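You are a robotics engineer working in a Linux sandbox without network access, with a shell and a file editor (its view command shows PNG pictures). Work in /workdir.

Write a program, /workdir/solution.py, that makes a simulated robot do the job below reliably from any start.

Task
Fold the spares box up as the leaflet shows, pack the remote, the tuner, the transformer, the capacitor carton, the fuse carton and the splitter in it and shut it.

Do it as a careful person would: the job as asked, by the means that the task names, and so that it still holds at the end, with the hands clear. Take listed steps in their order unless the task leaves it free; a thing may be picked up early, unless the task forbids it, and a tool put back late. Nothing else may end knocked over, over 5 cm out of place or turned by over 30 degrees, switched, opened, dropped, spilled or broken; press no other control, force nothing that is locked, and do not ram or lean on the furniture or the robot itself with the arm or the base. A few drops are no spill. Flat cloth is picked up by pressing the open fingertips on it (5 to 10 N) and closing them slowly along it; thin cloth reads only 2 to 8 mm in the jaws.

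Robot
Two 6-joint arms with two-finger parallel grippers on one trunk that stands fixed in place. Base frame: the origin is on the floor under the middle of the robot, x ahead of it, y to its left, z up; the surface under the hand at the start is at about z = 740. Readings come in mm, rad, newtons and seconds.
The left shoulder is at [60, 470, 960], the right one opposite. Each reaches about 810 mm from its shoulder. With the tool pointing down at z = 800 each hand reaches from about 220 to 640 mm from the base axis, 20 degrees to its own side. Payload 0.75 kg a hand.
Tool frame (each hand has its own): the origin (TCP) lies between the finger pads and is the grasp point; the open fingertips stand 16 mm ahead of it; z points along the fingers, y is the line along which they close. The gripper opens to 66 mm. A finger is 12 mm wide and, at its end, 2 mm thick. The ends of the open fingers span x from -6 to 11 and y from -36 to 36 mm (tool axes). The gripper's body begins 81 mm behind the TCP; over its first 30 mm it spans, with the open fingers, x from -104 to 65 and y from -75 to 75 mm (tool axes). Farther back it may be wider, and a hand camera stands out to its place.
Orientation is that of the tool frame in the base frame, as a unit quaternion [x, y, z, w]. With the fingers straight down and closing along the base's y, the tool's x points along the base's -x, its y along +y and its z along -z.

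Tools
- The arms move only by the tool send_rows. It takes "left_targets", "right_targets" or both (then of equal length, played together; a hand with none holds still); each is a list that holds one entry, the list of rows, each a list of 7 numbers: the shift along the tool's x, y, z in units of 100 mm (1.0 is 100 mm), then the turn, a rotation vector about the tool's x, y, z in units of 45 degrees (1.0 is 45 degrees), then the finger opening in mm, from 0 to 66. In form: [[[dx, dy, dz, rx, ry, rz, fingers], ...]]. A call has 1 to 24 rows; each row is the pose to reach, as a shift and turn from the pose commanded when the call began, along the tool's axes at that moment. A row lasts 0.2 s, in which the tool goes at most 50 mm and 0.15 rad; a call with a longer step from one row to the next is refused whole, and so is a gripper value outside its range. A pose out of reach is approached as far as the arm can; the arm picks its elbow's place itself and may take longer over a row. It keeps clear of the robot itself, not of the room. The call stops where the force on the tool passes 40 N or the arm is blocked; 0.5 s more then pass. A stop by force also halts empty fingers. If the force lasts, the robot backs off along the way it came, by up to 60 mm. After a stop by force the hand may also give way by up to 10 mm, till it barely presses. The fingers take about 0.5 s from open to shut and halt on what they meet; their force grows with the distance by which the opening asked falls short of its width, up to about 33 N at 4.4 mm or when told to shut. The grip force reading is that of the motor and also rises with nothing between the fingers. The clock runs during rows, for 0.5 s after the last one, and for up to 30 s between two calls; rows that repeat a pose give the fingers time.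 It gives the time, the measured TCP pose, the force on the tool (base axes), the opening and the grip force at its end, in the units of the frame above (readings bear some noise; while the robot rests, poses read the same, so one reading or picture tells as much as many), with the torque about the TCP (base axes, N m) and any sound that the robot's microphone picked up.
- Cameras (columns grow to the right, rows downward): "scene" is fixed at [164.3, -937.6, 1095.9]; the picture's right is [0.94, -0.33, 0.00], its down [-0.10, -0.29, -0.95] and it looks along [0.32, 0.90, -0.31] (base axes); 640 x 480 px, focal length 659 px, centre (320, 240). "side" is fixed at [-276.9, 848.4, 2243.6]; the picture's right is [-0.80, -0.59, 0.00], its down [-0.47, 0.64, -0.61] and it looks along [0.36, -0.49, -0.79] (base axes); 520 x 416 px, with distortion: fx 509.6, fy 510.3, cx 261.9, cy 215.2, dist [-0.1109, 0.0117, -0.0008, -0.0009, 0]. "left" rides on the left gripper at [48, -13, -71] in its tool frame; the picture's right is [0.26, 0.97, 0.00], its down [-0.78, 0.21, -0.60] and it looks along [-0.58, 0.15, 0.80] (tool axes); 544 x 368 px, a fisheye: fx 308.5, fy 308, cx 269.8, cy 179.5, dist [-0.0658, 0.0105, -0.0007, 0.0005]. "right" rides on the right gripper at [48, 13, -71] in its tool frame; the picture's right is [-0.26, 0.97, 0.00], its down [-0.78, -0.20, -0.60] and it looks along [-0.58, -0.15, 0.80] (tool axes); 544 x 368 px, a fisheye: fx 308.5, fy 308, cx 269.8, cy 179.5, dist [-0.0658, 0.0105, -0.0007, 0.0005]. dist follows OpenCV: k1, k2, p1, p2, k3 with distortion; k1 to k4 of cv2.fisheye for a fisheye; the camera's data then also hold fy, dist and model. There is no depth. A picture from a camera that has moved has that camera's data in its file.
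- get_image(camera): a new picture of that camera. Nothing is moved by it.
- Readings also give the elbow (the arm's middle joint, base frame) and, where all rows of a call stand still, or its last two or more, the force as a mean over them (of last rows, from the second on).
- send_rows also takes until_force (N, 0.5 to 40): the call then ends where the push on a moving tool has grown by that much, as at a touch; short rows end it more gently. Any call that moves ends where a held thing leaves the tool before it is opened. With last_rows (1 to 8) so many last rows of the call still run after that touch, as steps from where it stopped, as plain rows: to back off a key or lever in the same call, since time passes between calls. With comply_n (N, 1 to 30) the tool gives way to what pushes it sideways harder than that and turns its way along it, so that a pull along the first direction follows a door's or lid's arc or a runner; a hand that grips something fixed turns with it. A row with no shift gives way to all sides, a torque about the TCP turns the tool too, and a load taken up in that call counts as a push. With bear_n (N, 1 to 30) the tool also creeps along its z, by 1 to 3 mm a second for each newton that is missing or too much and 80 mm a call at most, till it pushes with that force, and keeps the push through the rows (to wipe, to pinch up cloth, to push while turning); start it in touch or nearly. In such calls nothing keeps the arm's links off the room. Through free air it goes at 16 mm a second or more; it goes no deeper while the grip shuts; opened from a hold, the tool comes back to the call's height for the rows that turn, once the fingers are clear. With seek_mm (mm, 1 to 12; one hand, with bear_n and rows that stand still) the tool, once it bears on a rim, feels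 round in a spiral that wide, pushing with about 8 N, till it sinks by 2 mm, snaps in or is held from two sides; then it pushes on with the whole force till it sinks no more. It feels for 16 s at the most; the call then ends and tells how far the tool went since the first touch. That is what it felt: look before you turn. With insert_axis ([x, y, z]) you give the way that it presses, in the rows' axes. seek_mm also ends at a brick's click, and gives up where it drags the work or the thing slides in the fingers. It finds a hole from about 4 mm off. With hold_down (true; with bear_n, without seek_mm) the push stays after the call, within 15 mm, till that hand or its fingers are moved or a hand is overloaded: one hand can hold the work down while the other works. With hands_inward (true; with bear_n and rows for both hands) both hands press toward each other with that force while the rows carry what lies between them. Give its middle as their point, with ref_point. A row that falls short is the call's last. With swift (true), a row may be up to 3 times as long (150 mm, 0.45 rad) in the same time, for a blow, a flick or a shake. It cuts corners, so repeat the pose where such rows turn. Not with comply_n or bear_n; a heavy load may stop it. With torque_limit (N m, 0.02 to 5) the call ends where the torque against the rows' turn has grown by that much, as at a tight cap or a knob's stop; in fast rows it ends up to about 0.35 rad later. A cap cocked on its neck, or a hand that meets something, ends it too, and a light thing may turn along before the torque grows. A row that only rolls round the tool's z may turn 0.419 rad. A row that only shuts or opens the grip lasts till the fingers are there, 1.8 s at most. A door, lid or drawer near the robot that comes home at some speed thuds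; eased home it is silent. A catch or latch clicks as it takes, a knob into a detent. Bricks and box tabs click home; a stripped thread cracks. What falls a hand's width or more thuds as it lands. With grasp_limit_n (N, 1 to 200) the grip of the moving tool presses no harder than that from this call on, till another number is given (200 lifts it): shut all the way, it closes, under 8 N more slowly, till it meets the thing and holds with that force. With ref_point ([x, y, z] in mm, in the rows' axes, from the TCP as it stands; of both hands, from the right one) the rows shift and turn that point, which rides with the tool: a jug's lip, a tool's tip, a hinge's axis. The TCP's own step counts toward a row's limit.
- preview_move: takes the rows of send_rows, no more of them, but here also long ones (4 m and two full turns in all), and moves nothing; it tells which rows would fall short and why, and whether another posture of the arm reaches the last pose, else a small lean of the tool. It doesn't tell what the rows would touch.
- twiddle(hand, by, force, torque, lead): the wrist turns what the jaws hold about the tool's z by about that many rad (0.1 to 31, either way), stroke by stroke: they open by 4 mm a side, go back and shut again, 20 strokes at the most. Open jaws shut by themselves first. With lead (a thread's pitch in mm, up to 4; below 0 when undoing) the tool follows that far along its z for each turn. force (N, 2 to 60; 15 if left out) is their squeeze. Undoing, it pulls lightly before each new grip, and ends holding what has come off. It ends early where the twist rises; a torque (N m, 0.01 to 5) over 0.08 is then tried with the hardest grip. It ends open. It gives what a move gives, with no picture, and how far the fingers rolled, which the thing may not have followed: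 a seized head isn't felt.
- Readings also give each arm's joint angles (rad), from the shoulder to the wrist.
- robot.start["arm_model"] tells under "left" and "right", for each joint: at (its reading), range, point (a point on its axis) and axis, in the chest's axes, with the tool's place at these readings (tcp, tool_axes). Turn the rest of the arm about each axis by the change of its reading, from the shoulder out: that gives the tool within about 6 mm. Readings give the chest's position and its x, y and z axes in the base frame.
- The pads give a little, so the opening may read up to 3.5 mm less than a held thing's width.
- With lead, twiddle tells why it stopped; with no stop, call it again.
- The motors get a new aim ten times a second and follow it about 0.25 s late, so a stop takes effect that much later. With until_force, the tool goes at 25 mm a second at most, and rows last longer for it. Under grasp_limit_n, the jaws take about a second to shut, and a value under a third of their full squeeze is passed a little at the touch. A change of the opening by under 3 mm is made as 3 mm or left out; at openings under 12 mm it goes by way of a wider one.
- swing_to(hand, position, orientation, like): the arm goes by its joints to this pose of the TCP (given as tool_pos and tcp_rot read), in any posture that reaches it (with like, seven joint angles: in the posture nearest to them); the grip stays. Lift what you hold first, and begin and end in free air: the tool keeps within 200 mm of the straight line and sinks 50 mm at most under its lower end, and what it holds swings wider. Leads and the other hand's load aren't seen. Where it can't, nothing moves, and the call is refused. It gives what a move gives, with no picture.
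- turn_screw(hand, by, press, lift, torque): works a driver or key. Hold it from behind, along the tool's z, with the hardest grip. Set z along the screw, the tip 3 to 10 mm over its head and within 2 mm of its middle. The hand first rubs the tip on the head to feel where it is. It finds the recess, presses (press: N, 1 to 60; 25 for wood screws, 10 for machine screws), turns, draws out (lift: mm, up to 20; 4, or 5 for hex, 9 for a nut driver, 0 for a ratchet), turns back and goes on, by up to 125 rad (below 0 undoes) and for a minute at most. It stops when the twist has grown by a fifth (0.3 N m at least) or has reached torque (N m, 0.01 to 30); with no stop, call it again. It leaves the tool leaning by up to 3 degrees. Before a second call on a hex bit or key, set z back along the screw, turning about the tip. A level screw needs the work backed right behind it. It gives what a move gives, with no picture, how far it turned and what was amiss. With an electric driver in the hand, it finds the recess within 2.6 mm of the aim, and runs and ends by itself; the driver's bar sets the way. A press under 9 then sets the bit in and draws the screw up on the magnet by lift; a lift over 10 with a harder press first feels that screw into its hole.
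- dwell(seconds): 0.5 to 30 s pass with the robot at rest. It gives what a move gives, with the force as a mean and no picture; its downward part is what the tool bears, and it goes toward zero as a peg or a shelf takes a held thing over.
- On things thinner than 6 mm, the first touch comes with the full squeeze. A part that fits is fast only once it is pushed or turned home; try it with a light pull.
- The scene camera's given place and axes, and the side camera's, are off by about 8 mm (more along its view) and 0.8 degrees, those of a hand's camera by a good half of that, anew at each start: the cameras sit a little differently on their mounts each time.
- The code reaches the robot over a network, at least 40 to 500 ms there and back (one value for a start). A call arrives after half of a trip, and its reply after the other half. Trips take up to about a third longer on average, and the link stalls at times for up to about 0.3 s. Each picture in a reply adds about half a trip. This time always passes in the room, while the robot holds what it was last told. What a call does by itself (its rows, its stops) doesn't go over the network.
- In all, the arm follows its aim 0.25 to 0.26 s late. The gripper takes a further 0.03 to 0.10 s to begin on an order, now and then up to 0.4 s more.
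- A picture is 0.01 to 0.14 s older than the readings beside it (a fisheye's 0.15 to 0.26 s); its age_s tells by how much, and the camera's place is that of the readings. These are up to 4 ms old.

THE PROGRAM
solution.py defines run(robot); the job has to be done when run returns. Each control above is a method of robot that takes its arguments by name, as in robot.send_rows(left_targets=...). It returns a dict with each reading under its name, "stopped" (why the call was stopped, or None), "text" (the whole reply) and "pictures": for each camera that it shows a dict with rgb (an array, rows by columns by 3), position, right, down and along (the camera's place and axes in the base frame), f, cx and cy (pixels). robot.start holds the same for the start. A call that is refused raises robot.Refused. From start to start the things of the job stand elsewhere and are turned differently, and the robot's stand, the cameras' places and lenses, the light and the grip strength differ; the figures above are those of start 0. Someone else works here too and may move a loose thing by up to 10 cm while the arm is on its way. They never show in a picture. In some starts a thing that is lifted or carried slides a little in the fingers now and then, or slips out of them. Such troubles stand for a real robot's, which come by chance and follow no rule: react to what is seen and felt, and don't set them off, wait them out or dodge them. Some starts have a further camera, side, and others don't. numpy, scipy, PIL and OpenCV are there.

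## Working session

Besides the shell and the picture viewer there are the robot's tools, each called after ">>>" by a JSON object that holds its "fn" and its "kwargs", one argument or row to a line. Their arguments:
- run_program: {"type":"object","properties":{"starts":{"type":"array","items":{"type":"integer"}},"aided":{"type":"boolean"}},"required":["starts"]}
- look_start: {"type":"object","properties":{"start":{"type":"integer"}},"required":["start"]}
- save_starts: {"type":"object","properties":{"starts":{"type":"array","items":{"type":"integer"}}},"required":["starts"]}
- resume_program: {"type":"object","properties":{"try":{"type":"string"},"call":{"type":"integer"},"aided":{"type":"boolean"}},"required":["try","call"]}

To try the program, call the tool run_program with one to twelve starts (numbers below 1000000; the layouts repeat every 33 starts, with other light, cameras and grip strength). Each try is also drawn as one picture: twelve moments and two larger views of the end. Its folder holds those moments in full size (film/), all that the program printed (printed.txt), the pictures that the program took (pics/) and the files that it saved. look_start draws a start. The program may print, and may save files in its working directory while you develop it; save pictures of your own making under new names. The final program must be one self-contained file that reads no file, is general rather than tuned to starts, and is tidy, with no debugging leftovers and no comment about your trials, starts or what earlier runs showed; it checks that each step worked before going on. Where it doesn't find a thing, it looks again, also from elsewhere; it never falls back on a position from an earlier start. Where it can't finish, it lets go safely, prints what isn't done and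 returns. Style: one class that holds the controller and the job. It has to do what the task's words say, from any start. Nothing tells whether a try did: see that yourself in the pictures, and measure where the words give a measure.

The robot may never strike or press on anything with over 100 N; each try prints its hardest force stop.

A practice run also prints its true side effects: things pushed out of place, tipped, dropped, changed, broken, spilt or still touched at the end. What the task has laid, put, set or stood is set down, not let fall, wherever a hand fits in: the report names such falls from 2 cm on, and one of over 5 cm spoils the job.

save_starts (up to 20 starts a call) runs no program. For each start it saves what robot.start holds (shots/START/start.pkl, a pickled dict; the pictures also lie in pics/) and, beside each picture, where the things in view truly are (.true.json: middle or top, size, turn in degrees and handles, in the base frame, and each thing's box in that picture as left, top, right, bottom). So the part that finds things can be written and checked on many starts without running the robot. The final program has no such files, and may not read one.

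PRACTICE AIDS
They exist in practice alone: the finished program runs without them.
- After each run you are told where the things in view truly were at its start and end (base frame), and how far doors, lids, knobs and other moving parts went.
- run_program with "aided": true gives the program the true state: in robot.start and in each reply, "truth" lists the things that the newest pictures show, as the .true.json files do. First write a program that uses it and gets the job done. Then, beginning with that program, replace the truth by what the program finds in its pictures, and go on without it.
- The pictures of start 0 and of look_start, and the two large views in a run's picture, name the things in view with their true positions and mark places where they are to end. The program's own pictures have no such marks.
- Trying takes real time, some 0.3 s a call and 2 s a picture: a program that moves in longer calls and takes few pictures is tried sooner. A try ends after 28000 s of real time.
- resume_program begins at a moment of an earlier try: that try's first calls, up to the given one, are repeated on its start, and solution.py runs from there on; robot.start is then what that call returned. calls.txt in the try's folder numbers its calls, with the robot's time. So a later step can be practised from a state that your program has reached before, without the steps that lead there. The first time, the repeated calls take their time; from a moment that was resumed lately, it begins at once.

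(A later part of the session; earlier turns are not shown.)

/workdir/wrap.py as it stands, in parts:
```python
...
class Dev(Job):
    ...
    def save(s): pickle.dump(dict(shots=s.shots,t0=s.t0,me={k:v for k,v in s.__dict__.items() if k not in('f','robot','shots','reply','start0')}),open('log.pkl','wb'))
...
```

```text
truly, at the start (base frame, mm): spares box middle [347.0, -124.0, 741.0], turned -4.0 degrees; remote middle [358.0, 314.0, 749.0], turned -103.0 degrees; spares box inside top [347.0, -122.0, 743.0], turned -4.0 degrees; tuner middle [377.0, -444.0, 748.0], turned 93.0 degrees; transformer middle [536.0, 244.0, 756.0], turned 135.0 degrees; capacitor carton middle [278.0, -457.0, 755.0], turned -43.0 degrees; fuse carton middle [531.0, -326.0, 751.0], turned 141.0 degrees; splitter middle [495.0, -488.0, 750.0], turned -156.0 degrees; spares box back wall middle [354.0, -8.0, 741.0], turned to -0.0 degrees (shut 90.0, open 0.0); spares box left back ear middle [214.0, 0.0, 741.0], turned to 0.0 degrees (shut 90.0, open 0.0); spares box lid middle [361.0, 102.0, 741.0], turned to 0.0 degrees (shut 90.0, open 0.0); spares box left lid wing middle [231.0, 114.0, 741.0], turned to 0.0 degrees (shut 90.0, open 0.0); spares box left side middle [206.0, -115.0, 741.0], turned to 0.0 degrees (shut 90.0, open 0.0); spares box right back ear middle [494.0, -18.0, 741.0], turned to 0.0 degrees (shut 90.0, open 0.0); reflector screen middle [370.0, -663.0, 785.0], turned -90.0 degrees; spares box inner wall middle [336.0, -293.0, 741.0], turned to 0.0 degrees (shut 90.0, open 0.0)
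truly, at the end (base frame, mm): spares box middle [373.0, -39.0, 741.0], turned -1.0 degrees; remote middle [374.0, 20.0, 752.0], turned -91.0 degrees; spares box inside top [373.0, -37.0, 743.0], turned -1.0 degrees; tuner middle [434.0, -39.0, 751.0], turned -1.0 degrees; transformer middle [298.0, -36.0, 759.0], turned 178.0 degrees; capacitor carton middle [363.0, -34.0, 758.0], turned -3.0 degrees; fuse carton middle [336.0, -84.0, 754.0], turned 179.0 degrees; splitter middle [408.0, -87.0, 753.0], turned 177.0 degrees; spares box wall top middle [371.0, -127.0, 789.0], turned to 90.9 degrees (shut 90.0, open 0.0); spares box front wall middle [371.0, -131.0, 766.0], turned to 89.4 degrees (shut 90.0, open 0.0); spares box inner wall middle [371.0, -124.0, 766.0], turned to 88.2 degrees (shut 90.0, open 0.0); spares box lid flap middle [371.0, -120.0, 763.0], turned to 87.9 degrees (shut 90.0, open 0.0); spares box left front ear middle [284.0, -126.0, 765.0], turned to 89.6 degrees (shut 90.0, open 0.0); spares box back wall middle [374.0, 53.0, 766.0], turned to 89.9 degrees (shut 90.0, open 0.0); spares box right front ear middle [458.0, -129.0, 766.0], turned to 89.6 degrees (shut 90.0, open 0.0); spares box lid middle [373.0, -34.0, 786.0], turned to 92.2 degrees (shut 90.0, open 0.0)
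truly, parts that move: spares box back wall turns from 90 (shut) to 0 (open) degrees: -0 at the start, -0.2 to 90.5 on the way, 89.9 at the end; spares box left back ear turns from 90 (shut) to 0 (open) degrees: 0 at the start, -27.1 to 153.2 on the way, 89.6 at the end; spares box lid turns from 90 (shut) to 0 (open) degrees: 0 at the start, -4.5 to 92.2 on the way, 92.2 at the end; spares box left lid wing turns from 90 (shut) to 0 (open) degrees: 0 at the start, 0 to 158.3 on the way, 94.3 at the end; spares box left side turns from 90 (shut) to 0 (open) degrees: 0 at the start, 0 to 145.9 on the way, 90.4 at the end; spares box right back ear turns from 90 (shut) to 0 (open) degrees: 0 at the start, -30.1 to 155.1 on the way, 90 at the end; spares box inner wall turns from 90 (shut) to 0 (open) degrees: 0 at the start, 0 to 108.4 on the way, 88.2 at the end; spares box wall top turns from 90 (shut) to 0 (open) degrees: -0 at the start, -0.1 to 91 on the way, 90.9 at the end
The spares box is folded, packed and shut.

start 101: the program ran to its end; ended at 1261 s after 756 calls; force stops 0; side effects: none; picture: runs/075_start101/film.png
truly, at the start (base frame, mm): spares box middle [384.0, -214.0, 741.0], turned -7.0 degrees; remote middle [397.0, 233.0, 749.0], turned 87.0 degrees; spares box inside top [384.0, -212.0, 743.0], turned -7.0 degrees; tuner middle [462.0, -595.0, 748.0], turned 75.0 degrees; transformer middle [533.0, 154.0, 756.0], turned -39.0 degrees; capacitor carton middle [264.0, -506.0, 755.0], turned -8.0 degrees; fuse carton middle [351.0, -464.0, 751.0], turned -107.0 degrees; splitter middle [361.0, -548.0, 750.0], turned -133.0 degrees; spares box left front ear middle [231.0, -314.0, 741.0], turned to -0.0 degrees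 (shut 90.0, open 0.0); spares box inner wall middle [364.0, -383.0, 741.0], turned to 0.0 degrees (shut 90.0, open 0.0); spares box wall top middle [367.0, -356.0, 741.0], turned to -0.0 degrees (shut 90.0, open 0.0); spares box front wall middle [371.0, -329.0, 741.0], turned to -0.0 degrees (shut 90.0, open 0.0); spares box lid middle [411.0, 11.0, 741.0], turned to 0.0 degrees (shut 90.0, open 0.0); spares box left lid wing middle [281.0, 29.0, 741.0], turned to 0.0 degrees (shut 90.0, open 0.0); spares box back wall middle [398.0, -99.0, 741.0], turned to -0.0 degrees (shut 90.0, open 0.0); spares box left back ear middle [258.0, -83.0, 741.0], turned to 0.0 degrees (shut 90.0, open 0.0)
truly, at the end (base frame, mm): spares box middle [375.0, -41.0, 741.0], turned -2.0 degrees; remote middle [378.0, 19.0, 752.0], turned 88.0 degrees; tuner middle [434.0, -43.0, 751.0], turned -179.0 degrees; transformer middle [301.0, -37.0, 759.0], turned -2.0 degrees; capacitor carton middle [366.0, -42.0, 758.0], turned -1.0 degrees; fuse carton middle [336.0, -87.0, 754.0], turned 178.0 degrees; splitter middle [410.0, -90.0, 753.0], turned 177.0 degrees; spares box wall top middle [372.0, -130.0, 789.0], turned to 91.1 degrees (shut 90.0, open 0.0); spares box front wall middle [372.0, -133.0, 766.0], turned to 89.4 degrees (shut 90.0, open 0.0); spares box inner wall middle [372.0, -126.0, 766.0], turned to 88.1 degrees (shut 90.0, open 0.0); spares box lid flap middle [372.0, -122.0, 763.0], turned to 88.0 degrees (shut 90.0, open 0.0); spares box left front ear middle [285.0, -127.0, 765.0], turned to 89.6 degrees (shut 90.0, open 0.0); spares box back wall middle [378.0, 50.0, 766.0], turned to 90.0 degrees (shut 90.0, open 0.0); spares box right front ear middle [460.0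, -132.0, 766.0], turned to 89.6 degrees (shut 90.0, open 0.0); spares box lid middle [375.0, -36.0, 786.0], turned to 92.2 degrees (shut 90.0, open 0.0); spares box left back ear middle [288.0, 50.0, 765.0], turned to 89.6 degrees (shut 90.0, open 0.0)
truly, parts that move: spares box left front ear turns from 90 (shut) to 0 (open) degrees: -0 at the start, -25.2 to 149.4 on the way, 89.6 at the end; spares box inner wall turns from 90 (shut) to 0 (open) degrees: 0 at the start, 0 to 107.6 on the way, 88.1 at the end; spares box wall top turns from 90 (shut) to 0 (open) degrees: -0 at the start, -0.1 to 96.4 on the way, 91.1 at the end; spares box front wall turns from 90 (shut) to 0 (open) degrees: -0 at the start, -0 to 91.6 on the way, 89.4 at the end; spares box lid turns from 90 (shut) to 0 (open) degrees: 0 at the start, -7.5 to 92.2 on the way, 92.2 at the end; spares box left lid wing turns from 90 (shut) to 0 (open) degrees: 0 at the start, 0 to 156.7 on the way, 92.9 at the end; spares box back wall turns from 90 (shut) to 0 (open) degrees: -0 at the start, -0 to 90.5 on the way, 90 at the end; spares box left back ear turns from 90 (shut) to 0 (open) degrees: 0 at the start, -25.2 to 156 on the way, 89.6 at the end
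The spares box is folded, packed and shut.

start 102: the program ran to its end; ended at 1250 s after 746 calls; force stops 0; side effects: none; picture: runs/075_start102/film.png
truly, at the start (base frame, mm): spares box middle [388.0, -41.0, 741.0], turned 36.0 degrees; remote middle [290.0, 436.0, 749.0], turned 148.0 degrees; spares box inside top [387.0, -40.0, 743.0], turned 36.0 degrees; tuner middle [494.0, -395.0, 748.0], turned -167.0 degrees; transformer middle [403.0, 400.0, 756.0], turned -56.0 degrees; capacitor carton middle [640.0, -278.0, 755.0], turned 169.0 degrees; fuse carton middle [323.0, -319.0, 751.0], turned 49.0 degrees; splitter middle [519.0, -326.0, 750.0], turned -154.0 degrees; spares box inner wall middle [489.0, -178.0, 741.0], turned to -0.0 degrees (shut 90.0, open 0.0); spares box left front ear middle [345.0, -219.0, 741.0], turned to 0.0 degrees (shut 90.0, open 0.0); spares box wall top middle [473.0, -157.0, 741.0], turned to -0.0 degrees (shut 90.0, open 0.0); spares box front wall middle [457.0, -135.0, 741.0], turned to -0.0 degrees (shut 90.0, open 0.0); spares box back wall middle [319.0, 52.0, 741.0], turned to -0.0 degrees (shut 90.0, open 0.0); spares box lid middle [254.0, 141.0, 741.0], turned to -0.0 degrees (shut 90.0, open 0.0); reflector screen middle [420.0, -513.0, 785.0], turned -90.0 degrees; spares box right back ear middle [433.0, 135.0, 741.0], turned to 0.0 degrees (shut 90.0, open 0.0)
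truly, at the end (base frame, mm): spares box middle [366.0, -40.0, 741.0], turned -2.0 degrees; remote middle [366.0, 19.0, 752.0], turned 89.0 degrees; spares box inside top [366.0, -38.0, 743.0], turned -2.0 degrees; tuner middle [426.0, -42.0, 751.0], turned 179.0 degrees; transformer middle [284.0, -37.0, 759.0], turned -3.0 degrees; capacitor carton middle [359.0, -35.0, 758.0], turned 175.0 degrees; fuse carton middle [327.0, -85.0, 754.0], turned -3.0 degrees; splitter middle [400.0, -87.0, 753.0], turned 178.0 degrees; spares box wall top middle [363.0, -128.0, 789.0], turned to 92.6 degrees (shut 90.0, open 0.0); spares box front wall middle [363.0, -131.0, 766.0], turned to 89.4 degrees (shut 90.0, open 0.0); spares box inner wall middle [363.0, -124.0, 766.0], turned to 86.6 degrees (shut 90.0, open 0.0); spares box lid flap middle [363.0, -120.0, 767.0], turned to 86.2 degrees (shut 90.0, open 0.0); spares box left front ear middle [276.0, -125.0, 765.0], turned to 89.6 degrees (shut 90.0, open 0.0); spares box back wall middle [369.0, 53.0, 766.0], turned to 87.4 degrees (shut 90.0, open 0.0); spares box right front ear middle [451.0, -131.0, 766.0], turned to 89.6 degrees (shut 90.0, open 0.0); spares box lid middle [366.0, -33.0, 788.0], turned to 93.5 degrees (shut 90.0, open 0.0)
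truly, parts that move: spares box inner wall turns from 90 (shut) to 0 (open) degrees: -0 at the start, -0 to 110.4 on the way, 86.6 at the end; spares box left front ear turns from 90 (shut) to 0 (open) degrees: 0 at the start, -25.9 to 151.1 on the way, 89.6 at the end; spares box wall top turns from 90 (shut) to 0 (open) degrees: -0 at the start, -0.1 to 92.7 on the way, 92.6 at the end; spares box front wall turns from 90 (shut) to 0 (open) degrees: -0 at the start, -0 to 90.7 on the way, 89.4 at the end; spares box back wall turns from 90 (shut) to 0 (open) degrees: -0 at the start, -0.1 to 90.5 on the way, 87.4 at the end; spares box lid turns from 90 (shut) to 0 (open) degrees: -0 at the start, -5.1 to 93.5 on the way, 93.5 at the end; spares box right back ear turns from 90 (shut) to 0 (open) degrees: 0 at the start, -27.9 to 155.5 on the way, 90 at the end; spares box right lid wing turns from 90 (shut) to 0 (open) degrees: 0 at the start, 0 to 157 on the way, 92.9 at the end
The spares box is folded, packed and shut.

start 103: the program ran to its end; ended at 1290 s after 749 calls; force stops 1, the hardest at 40 N; side effects: none; picture: runs/075_start103/film.png
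truly, at the start (base frame, mm): spares box middle [410.0, -39.0, 741.0], turned 10.0 degrees; remote middle [556.0, 412.0, 749.0], turned 68.0 degrees; spares box inside top [410.0, -37.0, 743.0], turned 10.0 degrees; tuner middle [567.0, -407.0, 748.0], turned -172.0 degrees; transformer middle [512.0, 324.0, 756.0], turned -173.0 degrees; capacitor carton middle [406.0, -397.0, 755.0], turned -112.0 degrees; fuse carton middle [298.0, -380.0, 751.0], turned -110.0 degrees; splitter middle [446.0, -283.0, 750.0], turned 154.0 degrees; spares box back wall middle [391.0, 75.0, 741.0], turned to -0.0 degrees (shut 90.0, open 0.0); spares box left back ear middle [252.0, 51.0, 741.0], turned to 0.0 degrees (shut 90.0, open 0.0); spares box lid middle [372.0, 184.0, 741.0], turned to 0.0 degrees (shut 90.0, open 0.0); spares box left lid wing middle [243.0, 165.0, 741.0], turned to 0.0 degrees (shut 90.0, open 0.0); spares box left side middle [272.0, -62.0, 741.0], turned to 0.0 degrees (shut 90.0, open 0.0); spares box left front ear middle [292.0, -178.0, 741.0], turned to -0.0 degrees (shut 90.0, open 0.0); spares box inner wall middle [439.0, -206.0, 741.0], turned to -0.0 degrees (shut 90.0, open 0.0); spares box wall top middle [434.0, -180.0, 741.0], turned to -0.0 degrees (shut 90.0, open 0.0)
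truly, at the end (base frame, mm): spares box middle [391.0, -47.0, 741.0], turned -3.0 degrees; remote middle [391.0, 12.0, 752.0], turned 87.0 degrees; spares box inside top [391.0, -45.0, 743.0], turned -3.0 degrees; tuner middle [450.0, -48.0, 751.0], turned 177.0 degrees; transformer middle [319.0, -42.0, 759.0], turned 178.0 degrees; capacitor carton middle [380.0, -41.0, 758.0], turned 173.0 degrees; fuse carton middle [352.0, -92.0, 754.0], turned 179.0 degrees; splitter middle [425.0, -96.0, 753.0], turned 177.0 degrees; spares box wall top middle [387.0, -135.0, 789.0], turned to 91.4 degrees (shut 90.0, open 0.0); spares box front wall middle [387.0, -139.0, 766.0], turned to 89.4 degrees (shut 90.0, open 0.0); spares box inner wall middle [387.0, -132.0, 766.0], turned to 87.7 degrees (shut 90.0, open 0.0); spares box lid flap middle [387.0, -128.0, 763.0], turned to 88.0 degrees (shut 90.0, open 0.0); spares box left front ear middle [300.0, -132.0, 766.0], turned to 89.6 degrees (shut 90.0, open 0.0); spares box right front ear middle [474.0, -139.0, 766.0], turned to 89.6 degrees (shut 90.0, open 0.0); spares box back wall middle [395.0, 44.0, 766.0], turned to 90.0 degrees (shut 90.0, open 0.0); spares box lid middle [391.0, -42.0, 786.0], turned to 92.2 degrees (shut 90.0, open 0.0)
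truly, parts that move: spares box back wall turns from 90 (shut) to 0 (open) degrees: -0 at the start, -0.4 to 90.5 on the way, 90 at the end; spares box left back ear turns from 90 (shut) to 0 (open) degrees: 0 at the start, -25.9 to 153.3 on the way, 89.6 at the end; spares box lid turns from 90 (shut) to 0 (open) degrees: 0 at the start, -5 to 92.2 on the way, 92.2 at the end; spares box left lid wing turns from 90 (shut) to 0 (open) degrees: 0 at the start, 0 to 154.1 on the way, 91.3 at the end; spares box left side turns from 90 (shut) to 0 (open) degrees: 0 at the start, 0 to 145.5 on the way, 89.9 at the end; spares box left front ear turns from 90 (shut) to 0 (open) degrees: -0 at the start, -25.9 to 149.9 on the way, 89.6 at the end; spares box inner wall turns from 90 (shut) to 0 (open) degrees: -0 at the start, -0 to 110.2 on the way, 87.7 at the end; spares box wall top turns from 90 (shut) to 0 (open) degrees: -0 at the start, -0.1 to 92.4 on the way, 91.4 at the end
The spares box is folded, packed and shut.

start 104: the program ran to its end; ended at 1284 s after 744 calls; force stops 0; side effects: none; picture: runs/075_start104/film.png
truly, at the start (base frame, mm): spares box middle [403.0, -47.0, 741.0], turned 8.0 degrees; remote middle [493.0, 366.0, 749.0], turned -158.0 degrees; spares box inside top [403.0, -45.0, 743.0], turned 8.0 degrees; tuner middle [384.0, -293.0, 748.0], turned -155.0 degrees; transformer middle [599.0, 308.0, 756.0], turned 11.0 degrees; capacitor carton middle [394.0, -411.0, 755.0], turned 25.0 degrees; fuse carton middle [306.0, -383.0, 751.0], turned 114.0 degrees; splitter middle [474.0, -384.0, 750.0], turned -6.0 degrees; spares box back wall middle [387.0, 68.0, 741.0], turned to -0.0 degrees (shut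 90.0, open 0.0); spares box lid middle [372.0, 177.0, 741.0], turned to 0.0 degrees (shut 90.0, open 0.0); spares box left back ear middle [248.0, 48.0, 741.0], turned to 0.0 degrees (shut 90.0, open 0.0); spares box left lid wing middle [242.0, 162.0, 741.0], turned to 0.0 degrees (shut 90.0, open 0.0); reflector screen middle [470.0, -563.0, 785.0], turned -90.0 degrees; spares box left side middle [264.0, -66.0, 741.0], turned to 0.0 degrees (shut 90.0, open 0.0); spares box inner wall middle [427.0, -215.0, 741.0], turned to -0.0 degrees (shut 90.0, open 0.0); spares box right back ear middle [527.0, 87.0, 741.0], turned to 0.0 degrees (shut 90.0, open 0.0)
truly, at the end (base frame, mm): spares box middle [386.0, -44.0, 741.0], turned -3.0 degrees; remote middle [386.0, 14.0, 752.0], turned -94.0 degrees; spares box inside top [386.0, -43.0, 743.0], turned -3.0 degrees; tuner middle [459.0, -48.0, 751.0], turned -2.0 degrees; transformer middle [315.0, -39.0, 759.0], turned -4.0 degrees; capacitor carton middle [377.0, -37.0, 758.0], turned -5.0 degrees; fuse carton middle [350.0, -89.0, 754.0], turned 178.0 degrees; splitter middle [421.0, -91.0, 753.0], turned -4.0 degrees; spares box wall top middle [382.0, -133.0, 789.0], turned to 92.3 degrees (shut 90.0, open 0.0); spares box front wall middle [382.0, -136.0, 766.0], turned to 89.4 degrees (shut 90.0, open 0.0); spares box inner wall middle [382.0, -129.0, 766.0], turned to 86.8 degrees (shut 90.0, open 0.0); spares box lid flap middle [383.0, -125.0, 763.0], turned to 85.5 degrees (shut 90.0, open 0.0); spares box left front ear middle [295.0, -129.0, 766.0], turned to 89.6 degrees (shut 90.0, open 0.0); spares box right front ear middle [469.0, -137.0, 766.0], turned to 89.6 degrees (shut 90.0, open 0.0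); spares box back wall middle [391.0, 48.0, 766.0], turned to 87.9 degrees (shut 90.0, open 0.0); spares box lid middle [387.0, -38.0, 786.0], turned to 94.2 degrees (shut 90.0, open 0.0)
truly, parts that move: spares box back wall turns from 90 (shut) to 0 (open) degrees: -0 at the start, -0.5 to 90.5 on the way, 87.9 at the end; spares box lid turns from 90 (shut) to 0 (open) degrees: 0 at the start, -4.2 to 94.2 on the way, 94.2 at the end; spares box left back ear turns from 90 (shut) to 0 (open) degrees: 0 at the start, -22.2 to 155.9 on the way, 89.5 at the end; spares box left lid wing turns from 90 (shut) to 0 (open) degrees: 0 at the start, 0 to 155.5 on the way, 92.3 at the end; spares box left side turns from 90 (shut) to 0 (open) degrees: 0 at the start, 0 to 144.2 on the way, 89.9 at the end; spares box inner wall turns from 90 (shut) to 0 (open) degrees: -0 at the start, -0 to 108.8 on the way, 86.8 at the end; spares box right back ear turns from 90 (shut) to 0 (open) degrees: 0 at the start, -27.1 to 155.2 on the way, 89.9 at the end; spares box lid flap turns from 90 (shut) to 0 (open) degrees: 0 at the start, -14.7 to 121.6 on the way, 85.5 at the end
The spares box is folded, packed and shut.

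start 105: the program ran to its end; ended at 1282 s after 734 calls; force stops 0; side effects: none; picture: runs/075_start105/film.png
truly, at the start (base frame, mm): spares box middle [351.0, -82.0, 741.0], turned 8.0 degrees; remote middle [380.0, 388.0, 749.0], turned -8.0 degrees; spares box inside top [351.0, -80.0, 743.0], turned 8.0 degrees; tuner middle [533.0, -347.0, 748.0], turned 120.0 degrees; transformer middle [465.0, 357.0, 756.0], turned 111.0 degrees; capacitor carton middle [356.0, -336.0, 755.0], turned 55.0 degrees; fuse carton middle [246.0, -356.0, 751.0], turned -79.0 degrees; splitter middle [382.0, -477.0, 750.0], turned -77.0 degrees; spares box inner wall middle [374.0, -250.0, 741.0], turned to -0.0 degrees (shut 90.0, open 0.0); spares box wall top middle [371.0, -224.0, 741.0], turned to -0.0 degrees (shut 90.0, open 0.0); spares box back wall middle [336.0, 33.0, 741.0], turned to -0.0 degrees (shut 90.0, open 0.0); spares box front wall middle [367.0, -196.0, 741.0], turned to -0.0 degrees (shut 90.0, open 0.0); spares box left front ear middle [228.0, -217.0, 741.0], turned to -0.0 degrees (shut 90.0, open 0.0); spares box lid middle [321.0, 143.0, 741.0], turned to 0.0 degrees (shut 90.0, open 0.0); spares box right back ear middle [475.0, 51.0, 741.0], turned to 0.0 degrees (shut 90.0, open 0.0); spares box left back ear middle [197.0, 14.0, 741.0], turned to 0.0 degrees (shut 90.0, open 0.0)
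truly, at the end (base frame, mm): spares box middle [369.0, -42.0, 741.0], turned -1.0 degrees; remote middle [366.0, 18.0, 752.0], turned 90.0 degrees; spares box inside top [369.0, -40.0, 743.0], turned -1.0 degrees; transformer middle [298.0, -40.0, 759.0], turned -180.0 degrees; capacitor carton middle [361.0, -36.0, 758.0], turned -5.0 degrees; fuse carton middle [331.0, -88.0, 754.0], turned -2.0 degrees; splitter middle [401.0, -88.0, 753.0], turned 1.0 degrees; spares box wall top middle [368.0, -130.0, 789.0], turned to 93.9 degrees (shut 90.0, open 0.0); spares box front wall middle [368.0, -133.0, 766.0], turned to 89.4 degrees (shut 90.0, open 0.0); spares box inner wall middle [368.0, -126.0, 766.0], turned to 85.3 degrees (shut 90.0, open 0.0); spares box lid flap middle [368.0, -122.0, 763.0], turned to 85.1 degrees (shut 90.0, open 0.0); spares box left front ear middle [280.0, -129.0, 765.0], turned to 89.6 degrees (shut 90.0, open 0.0); spares box right front ear middle [455.0, -131.0, 766.0], turned to 89.6 degrees (shut 90.0, open 0.0); spares box back wall middle [370.0, 51.0, 766.0], turned to 87.5 degrees (shut 90.0, open 0.0); spares box lid middle [369.0, -35.0, 786.0], turned to 94.5 degrees (shut 90.0, open 0.0); spares box right back ear middle [459.0, 46.0, 766.0], turned to 89.4 degrees (shut 90.0, open 0.0)
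truly, parts that move: spares box inner wall turns from 90 (shut) to 0 (open) degrees: -0 at the start, -0 to 110.5 on the way, 85.3 at the end; spares box wall top turns from 90 (shut) to 0 (open) degrees: -0 at the start, -0.2 to 94.1 on the way, 93.9 at the end; spares box back wall turns from 90 (shut) to 0 (open) degrees: -0 at the start, -0.6 to 90.5 on the way, 87.5 at the end; spares box front wall turns from 90 (shut) to 0 (open) degrees: -0 at the start, -0 to 90.7 on the way, 89.4 at the end; spares box left front ear turns from 90 (shut) to 0 (open) degrees: -0 at the start, -24.2 to 146 on the way, 89.6 at the end; spares box lid turns from 90 (shut) to 0 (open) degrees: 0 at the start, -5.3 to 94.5 on the way, 94.5 at the end; spares box right back ear turns from 90 (shut) to 0 (open) degrees: 0 at the start, -43 to 152.5 on the way, 89.4 at the end; spares box left back ear turns from 90 (shut) to 0 (open) degrees: 0 at the start, -24.2 to 158.8 on the way, 89.7 at the end
The spares box is folded, packed and shut.
```

```bash
cd /workdir && cmp solution.py final_075.py && echo same && ls runs | grep 075 && for d in runs/075_*; do echo "== $d"; grep -c "" $d/calls.txt; grep -i -E "left the tool|thud|slip|stopped" $d/calls.txt | head -8; done
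```

```text
same
075_start100
075_start101
075_start102
075_start103
075_start104
075_start105
075_start94
075_start95
075_start96
075_start97
075_start98
075_start99
== runs/075_start100
725
== runs/075_start101
756
== runs/075_start102
746
== runs/075_start103
749
== runs/075_start104
744
== runs/075_start105
734
== runs/075_start94
678
== runs/075_start95
770
== runs/075_start96
769
== runs/075_start97
740
== runs/075_start98
734
== runs/075_start99
770
```

```bash
cd /workdir && ls runs/075_start105 runs/075_start105/film; for d in runs/075_*; do echo "== $d"; tail -n 12 $d/printed.txt; done
```

```text
runs/075_start105:
calls.txt
film
film.png
pics
printed.txt
solution.py

runs/075_start105/film:
00_0s.png
01_39s.png
02_71s.png
03_152s.png
04_222s.png
05_309s.png
06_430s.png
07_591s.png
08_784s.png
09_972s.png
10_1139s.png
11_1282s.png
== runs/075_start100
The spares box is folded, packed and shut.
== runs/075_start101
The spares box is folded, packed and shut.
== runs/075_start102
The spares box is folded, packed and shut.
== runs/075_start103
The spares box is folded, packed and shut.
== runs/075_start104
The spares box is folded, packed and shut.
== runs/075_start105
The spares box is folded, packed and shut.
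== runs/075_start94
The spares box is folded, packed and shut.
== runs/075_start95
The spares box is folded, packed and shut.
== runs/075_start96
The spares box is folded, packed and shut.
== runs/075_start97
The spares box is folded, packed and shut.
== runs/075_start98
The spares box is folded, packed and shut.
== runs/075_start99
The spares box is folded, packed and shut.
```

View /workdir/runs/075_start105/film.png

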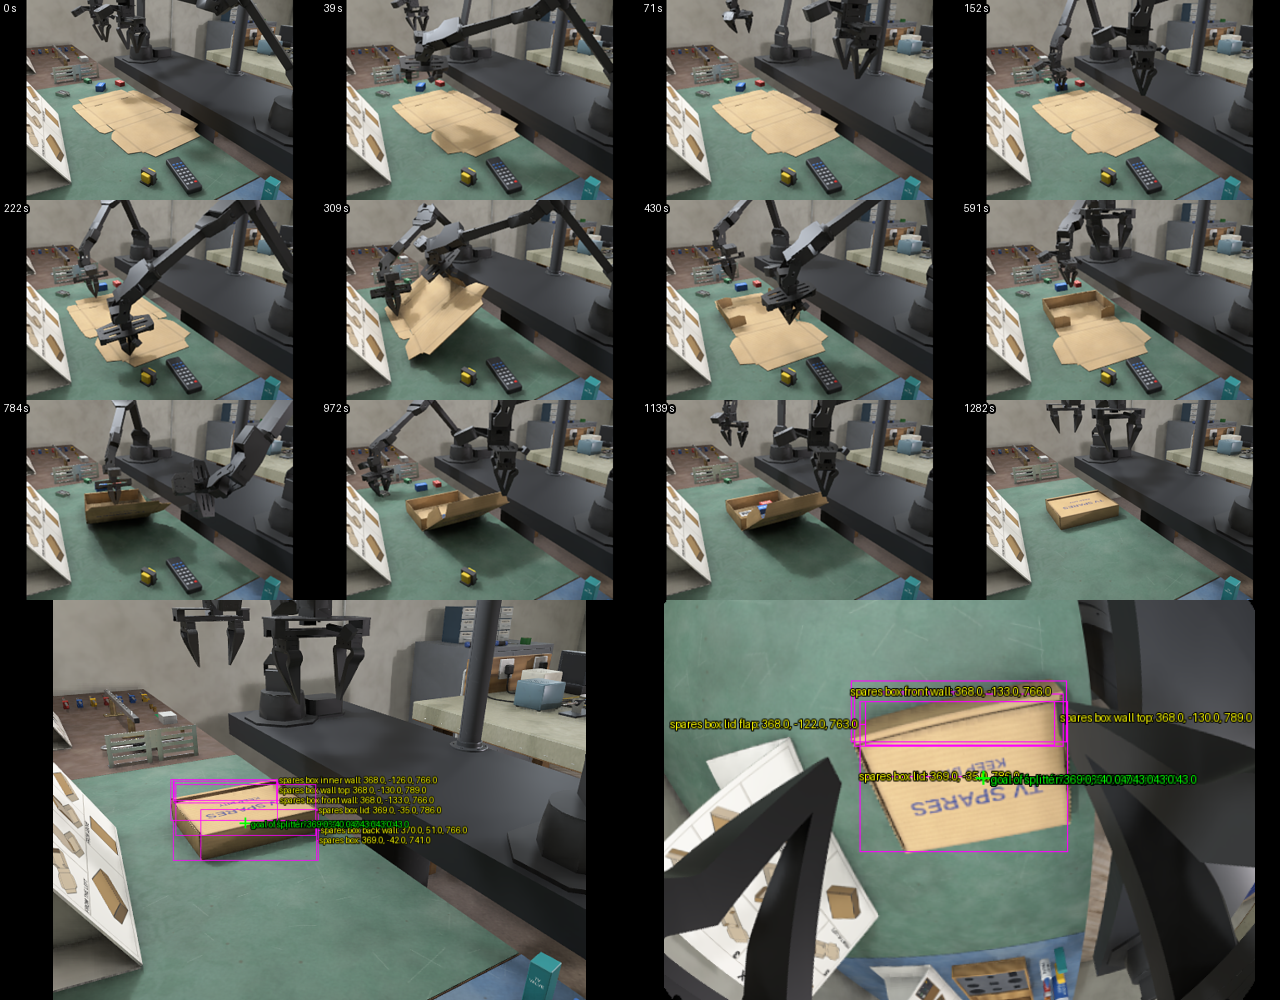

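View /workdir/runs/075_start96/film.png

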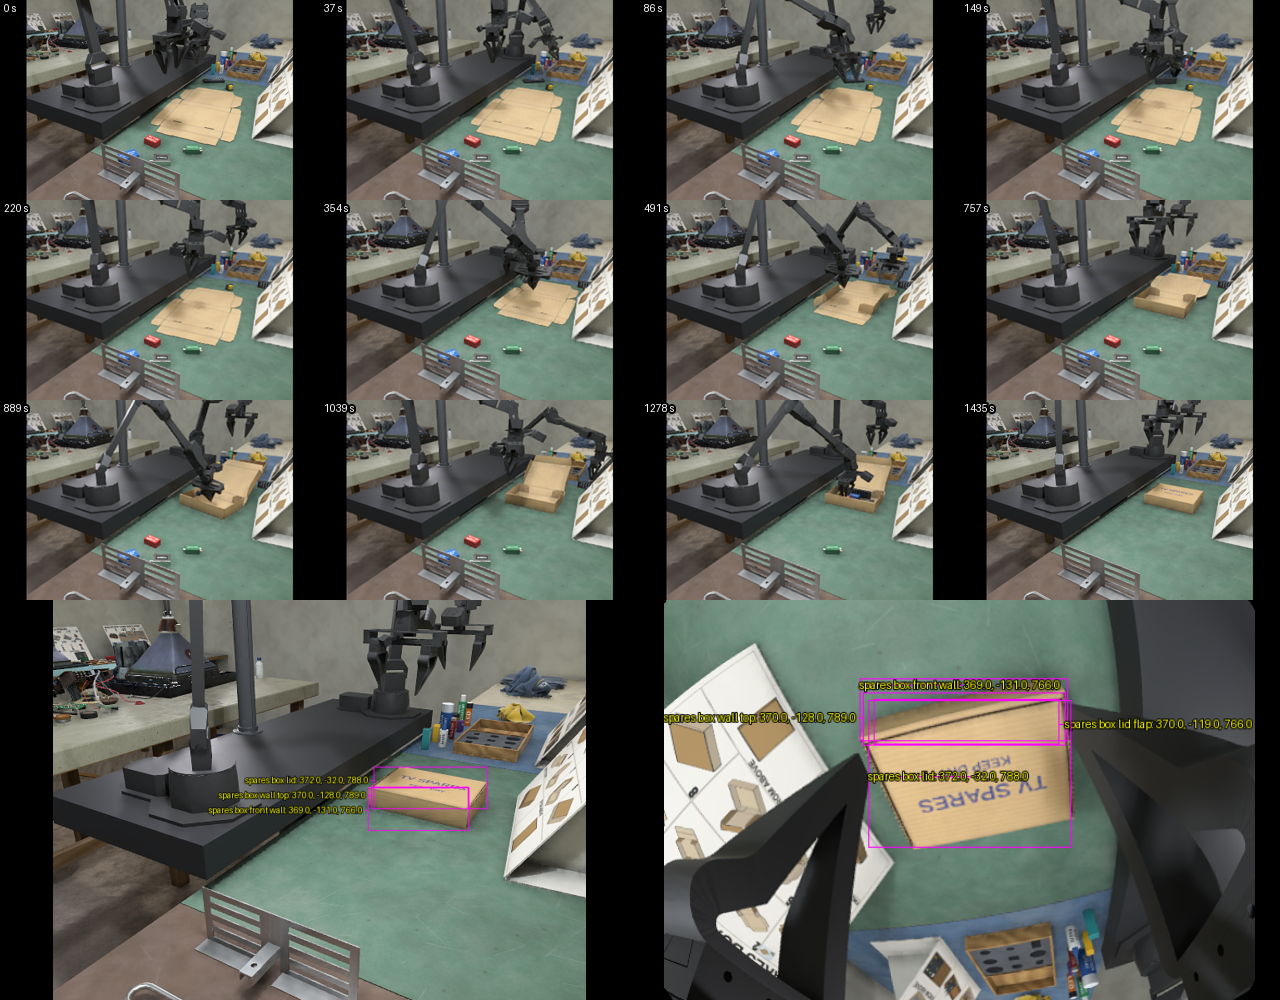

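```bash
cd /workdir && head -5 runs/075_start96/calls.txt | cut -c1-300; echo; tail -5 runs/075_start96/calls.txt | cut -c1-300; ls runs/075_start96/pics | wc -l; ls runs/075_start96/pics | tail -30
```

```text
1 2.9 s send_rows
2 3.9 s send_rows
3 6.2 s send_rows
4 7.7 s dwell
5 7.9 s get_image

765 1429.6 s send_rows
766 1433.2 s send_rows
767 1434.7 s dwell
768 1434.9 s get_image
769 1435.2 s get_image
212
692_left.json
692_left.png
693_right.json
693_right.png
701_right.json
701_right.png
726_left.json
726_left.png
727_right.json
727_right.png
735_right.json
735_right.png
759_left.json
759_left.png
760_right.json
760_right.png
768_right.json
768_right.png
791_left.json
791_left.png
792_right.json
792_right.png
802_left.json
802_left.png
803_right.json
803_right.png
828_left.json
828_left.png
829_right.json
829_right.png
```

```bash
cd /workdir && cat > /tmp/mont.py <<'EOF'
import sys, glob, os
from PIL import Image, ImageDraw
d, n, out = sys.argv[1], int(sys.argv[2]), sys.argv[3]
skip = int(sys.argv[4]) if len(sys.argv) > 4 else 0
fs = sorted(glob.glob(d + '/pics/*.png'), key=lambda f: int(os.path.basename(f).split('_')[0]))
fs = fs[-(n+skip):len(fs)-skip]
W, H = 400, 270
cols = 4
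rows = (len(fs) + cols - 1) // cols
M = Image.new('RGB', (W * cols, H * rows))
for i, f in enumerate(fs):
    im = Image.open(f).convert('RGB').resize((W, H))
    ImageDraw.Draw(im).text((3, 3), os.path.basename(f), fill=(255, 255, 0))
    M.paste(im, (W * (i % cols), H * (i // cols)))
M.save(out)
EOF
python /tmp/mont.py runs/075_start105 16 /tmp/m105.png 2; python /tmp/mont.py runs/075_start96 24 /tmp/m96.png 2; ls runs/075_start96/pics/*.png | wc -l
```

```text
106
```

View /tmp/m105.png

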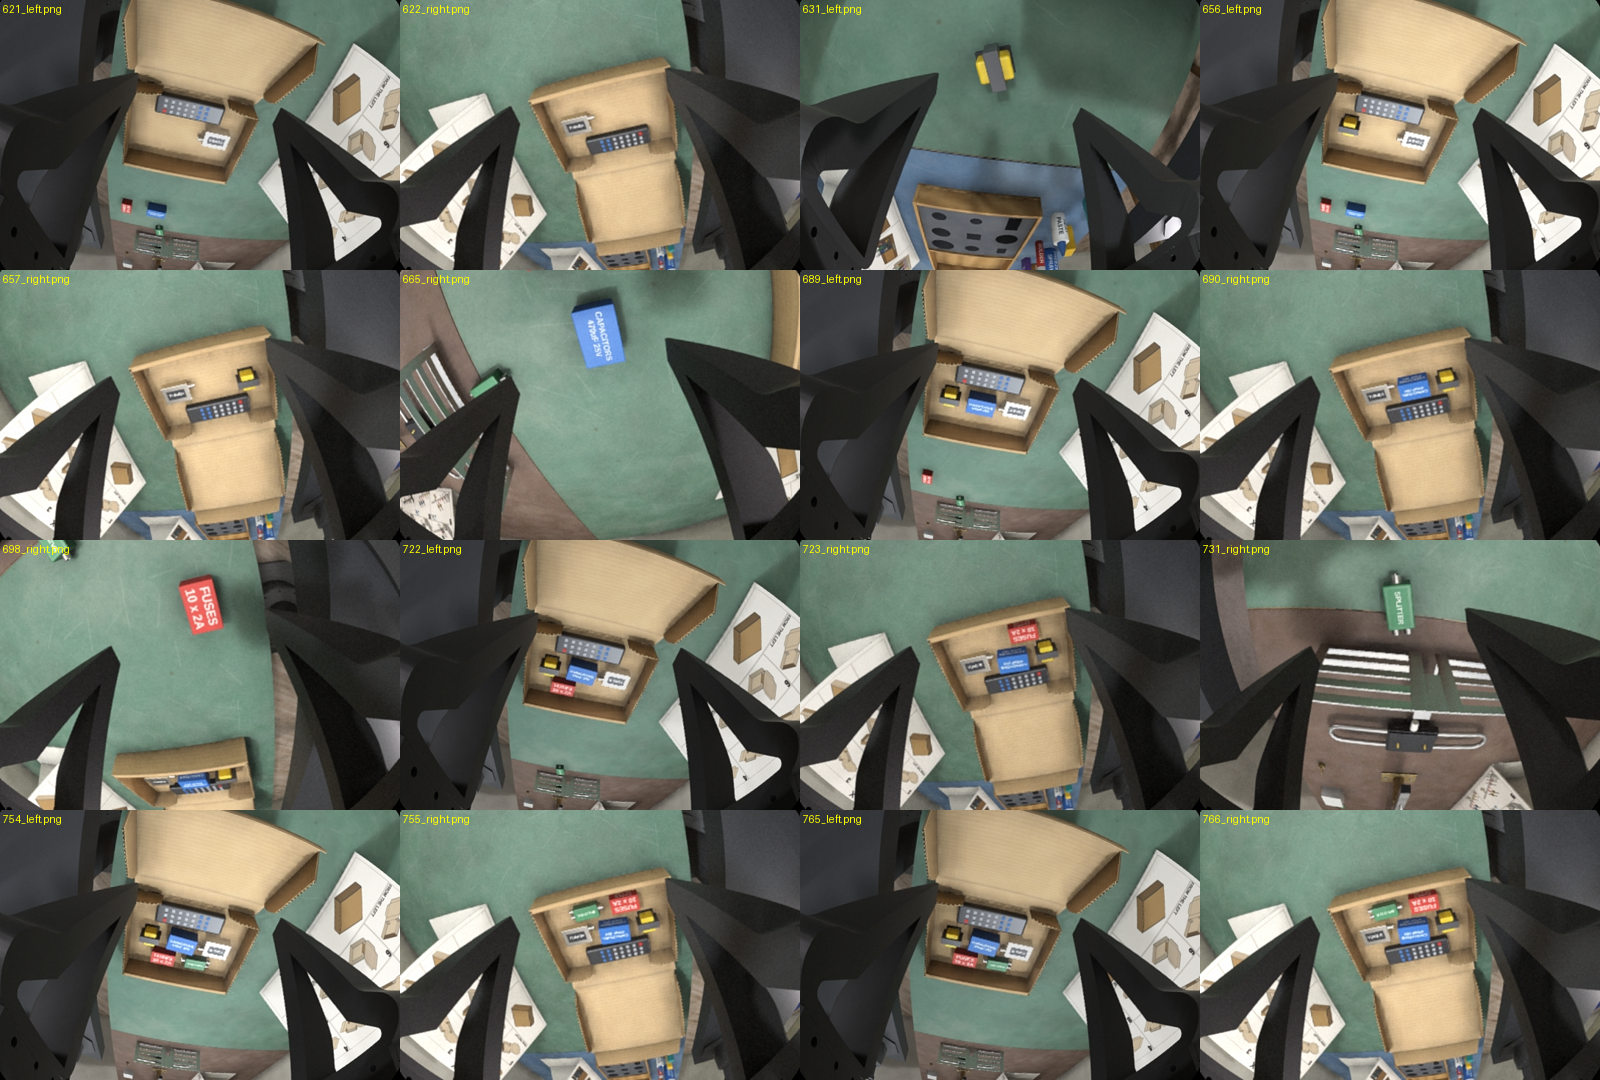

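View /tmp/m96.png

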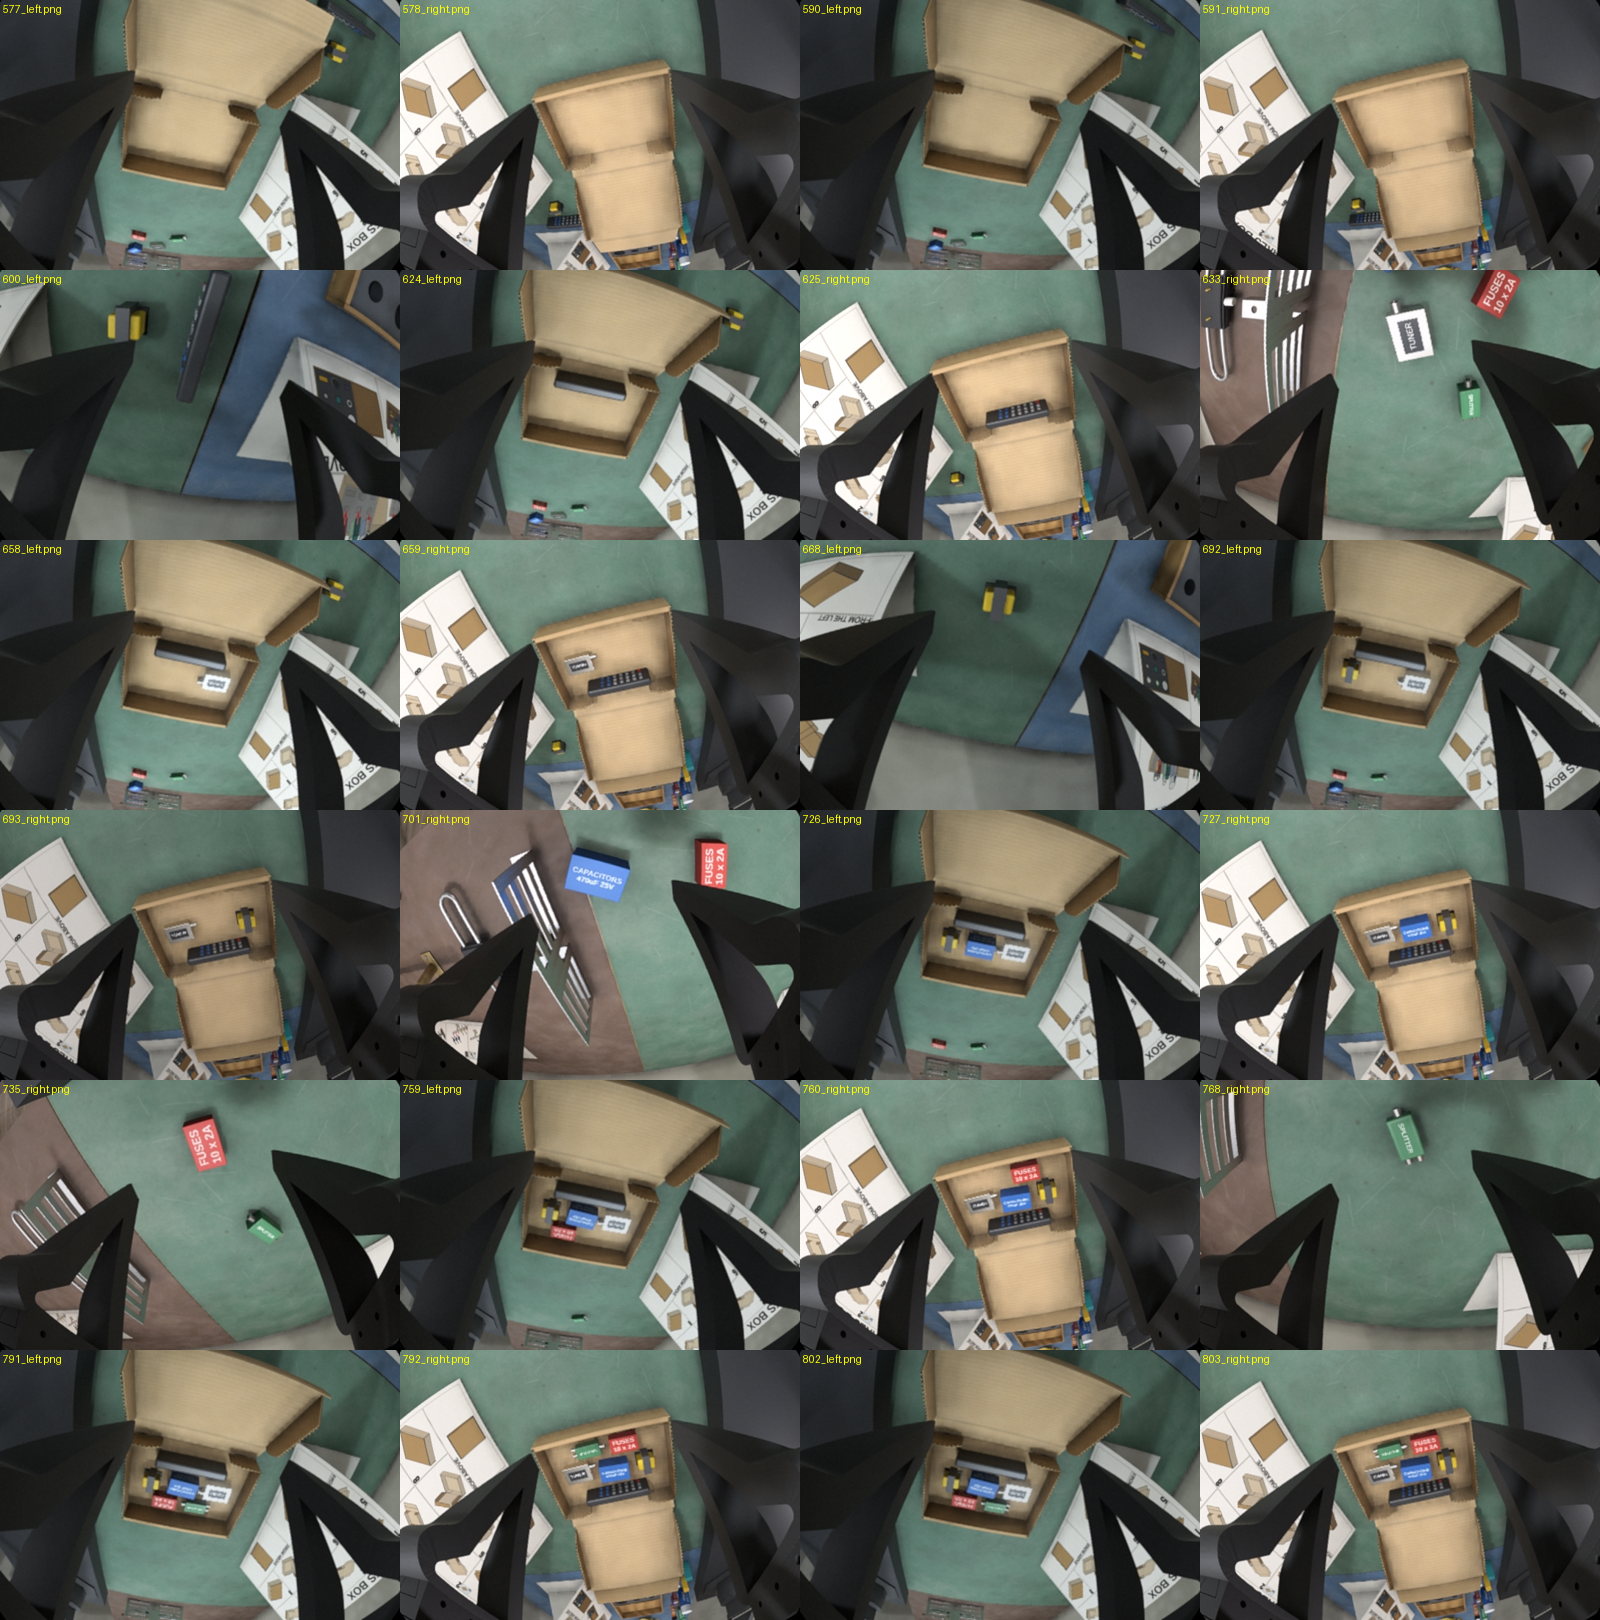

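```bash
cd /workdir && ls runs/075_start96/pics/*.png | sed 's#.*/##' | sort -n | head -60 | tr '\n' ' '; cat > /tmp/mont2.py <<'EOF'
import sys, glob, os
from PIL import Image, ImageDraw
d, lo, hi, out = sys.argv[1], int(sys.argv[2]), int(sys.argv[3]), sys.argv[4]
cam = sys.argv[5] if len(sys.argv) > 5 else ''
fs = sorted(glob.glob(d + '/pics/*%s.png' % cam), key=lambda f: int(os.path.basename(f).split('_')[0]))
fs = [f for f in fs if lo <= int(os.path.basename(f).split('_')[0]) <= hi]
W, H = 400, 270
cols = 4
rows = (len(fs) + cols - 1) // cols
M = Image.new('RGB', (W * cols, H * rows))
for i, f in enumerate(fs):
    im = Image.open(f).convert('RGB').resize((W, H))
    ImageDraw.Draw(im).text((3, 3), os.path.basename(f), fill=(255, 255, 0))
    M.paste(im, (W * (i % cols), H * (i // cols)))
M.save(out)
print(len(fs))
EOF
python /tmp/mont2.py runs/075_start96 30 200 /tmp/m96b.png left
```

```text
000_left.png 000_right.png 000_scene.png 000_side.png 006_left.png 010_left.png 014_left.png 017_left.png 021_left.png 025_left.png 029_left.png 033_left.png 037_left.png 043_right.png 047_right.png 051_right.png 055_right.png 059_right.png 062_right.png 066_right.png 070_right.png 074_right.png 085_left.png 107_left.png 113_left.png 145_left.png 171_left.png 172_right.png 185_left.png 186_right.png 199_left.png 200_right.png 214_left.png 215_right.png 225_left.png 226_right.png 255_left.png 256_right.png 271_left.png 272_right.png 280_left.png 281_right.png 306_left.png 307_right.png 321_left.png 322_right.png 336_left.png 337_right.png 348_left.png 349_right.png 363_left.png 364_right.png 378_left.png 379_right.png 388_left.png 389_right.png 403_left.png 404_right.png 425_left.png 426_right.png 9
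```

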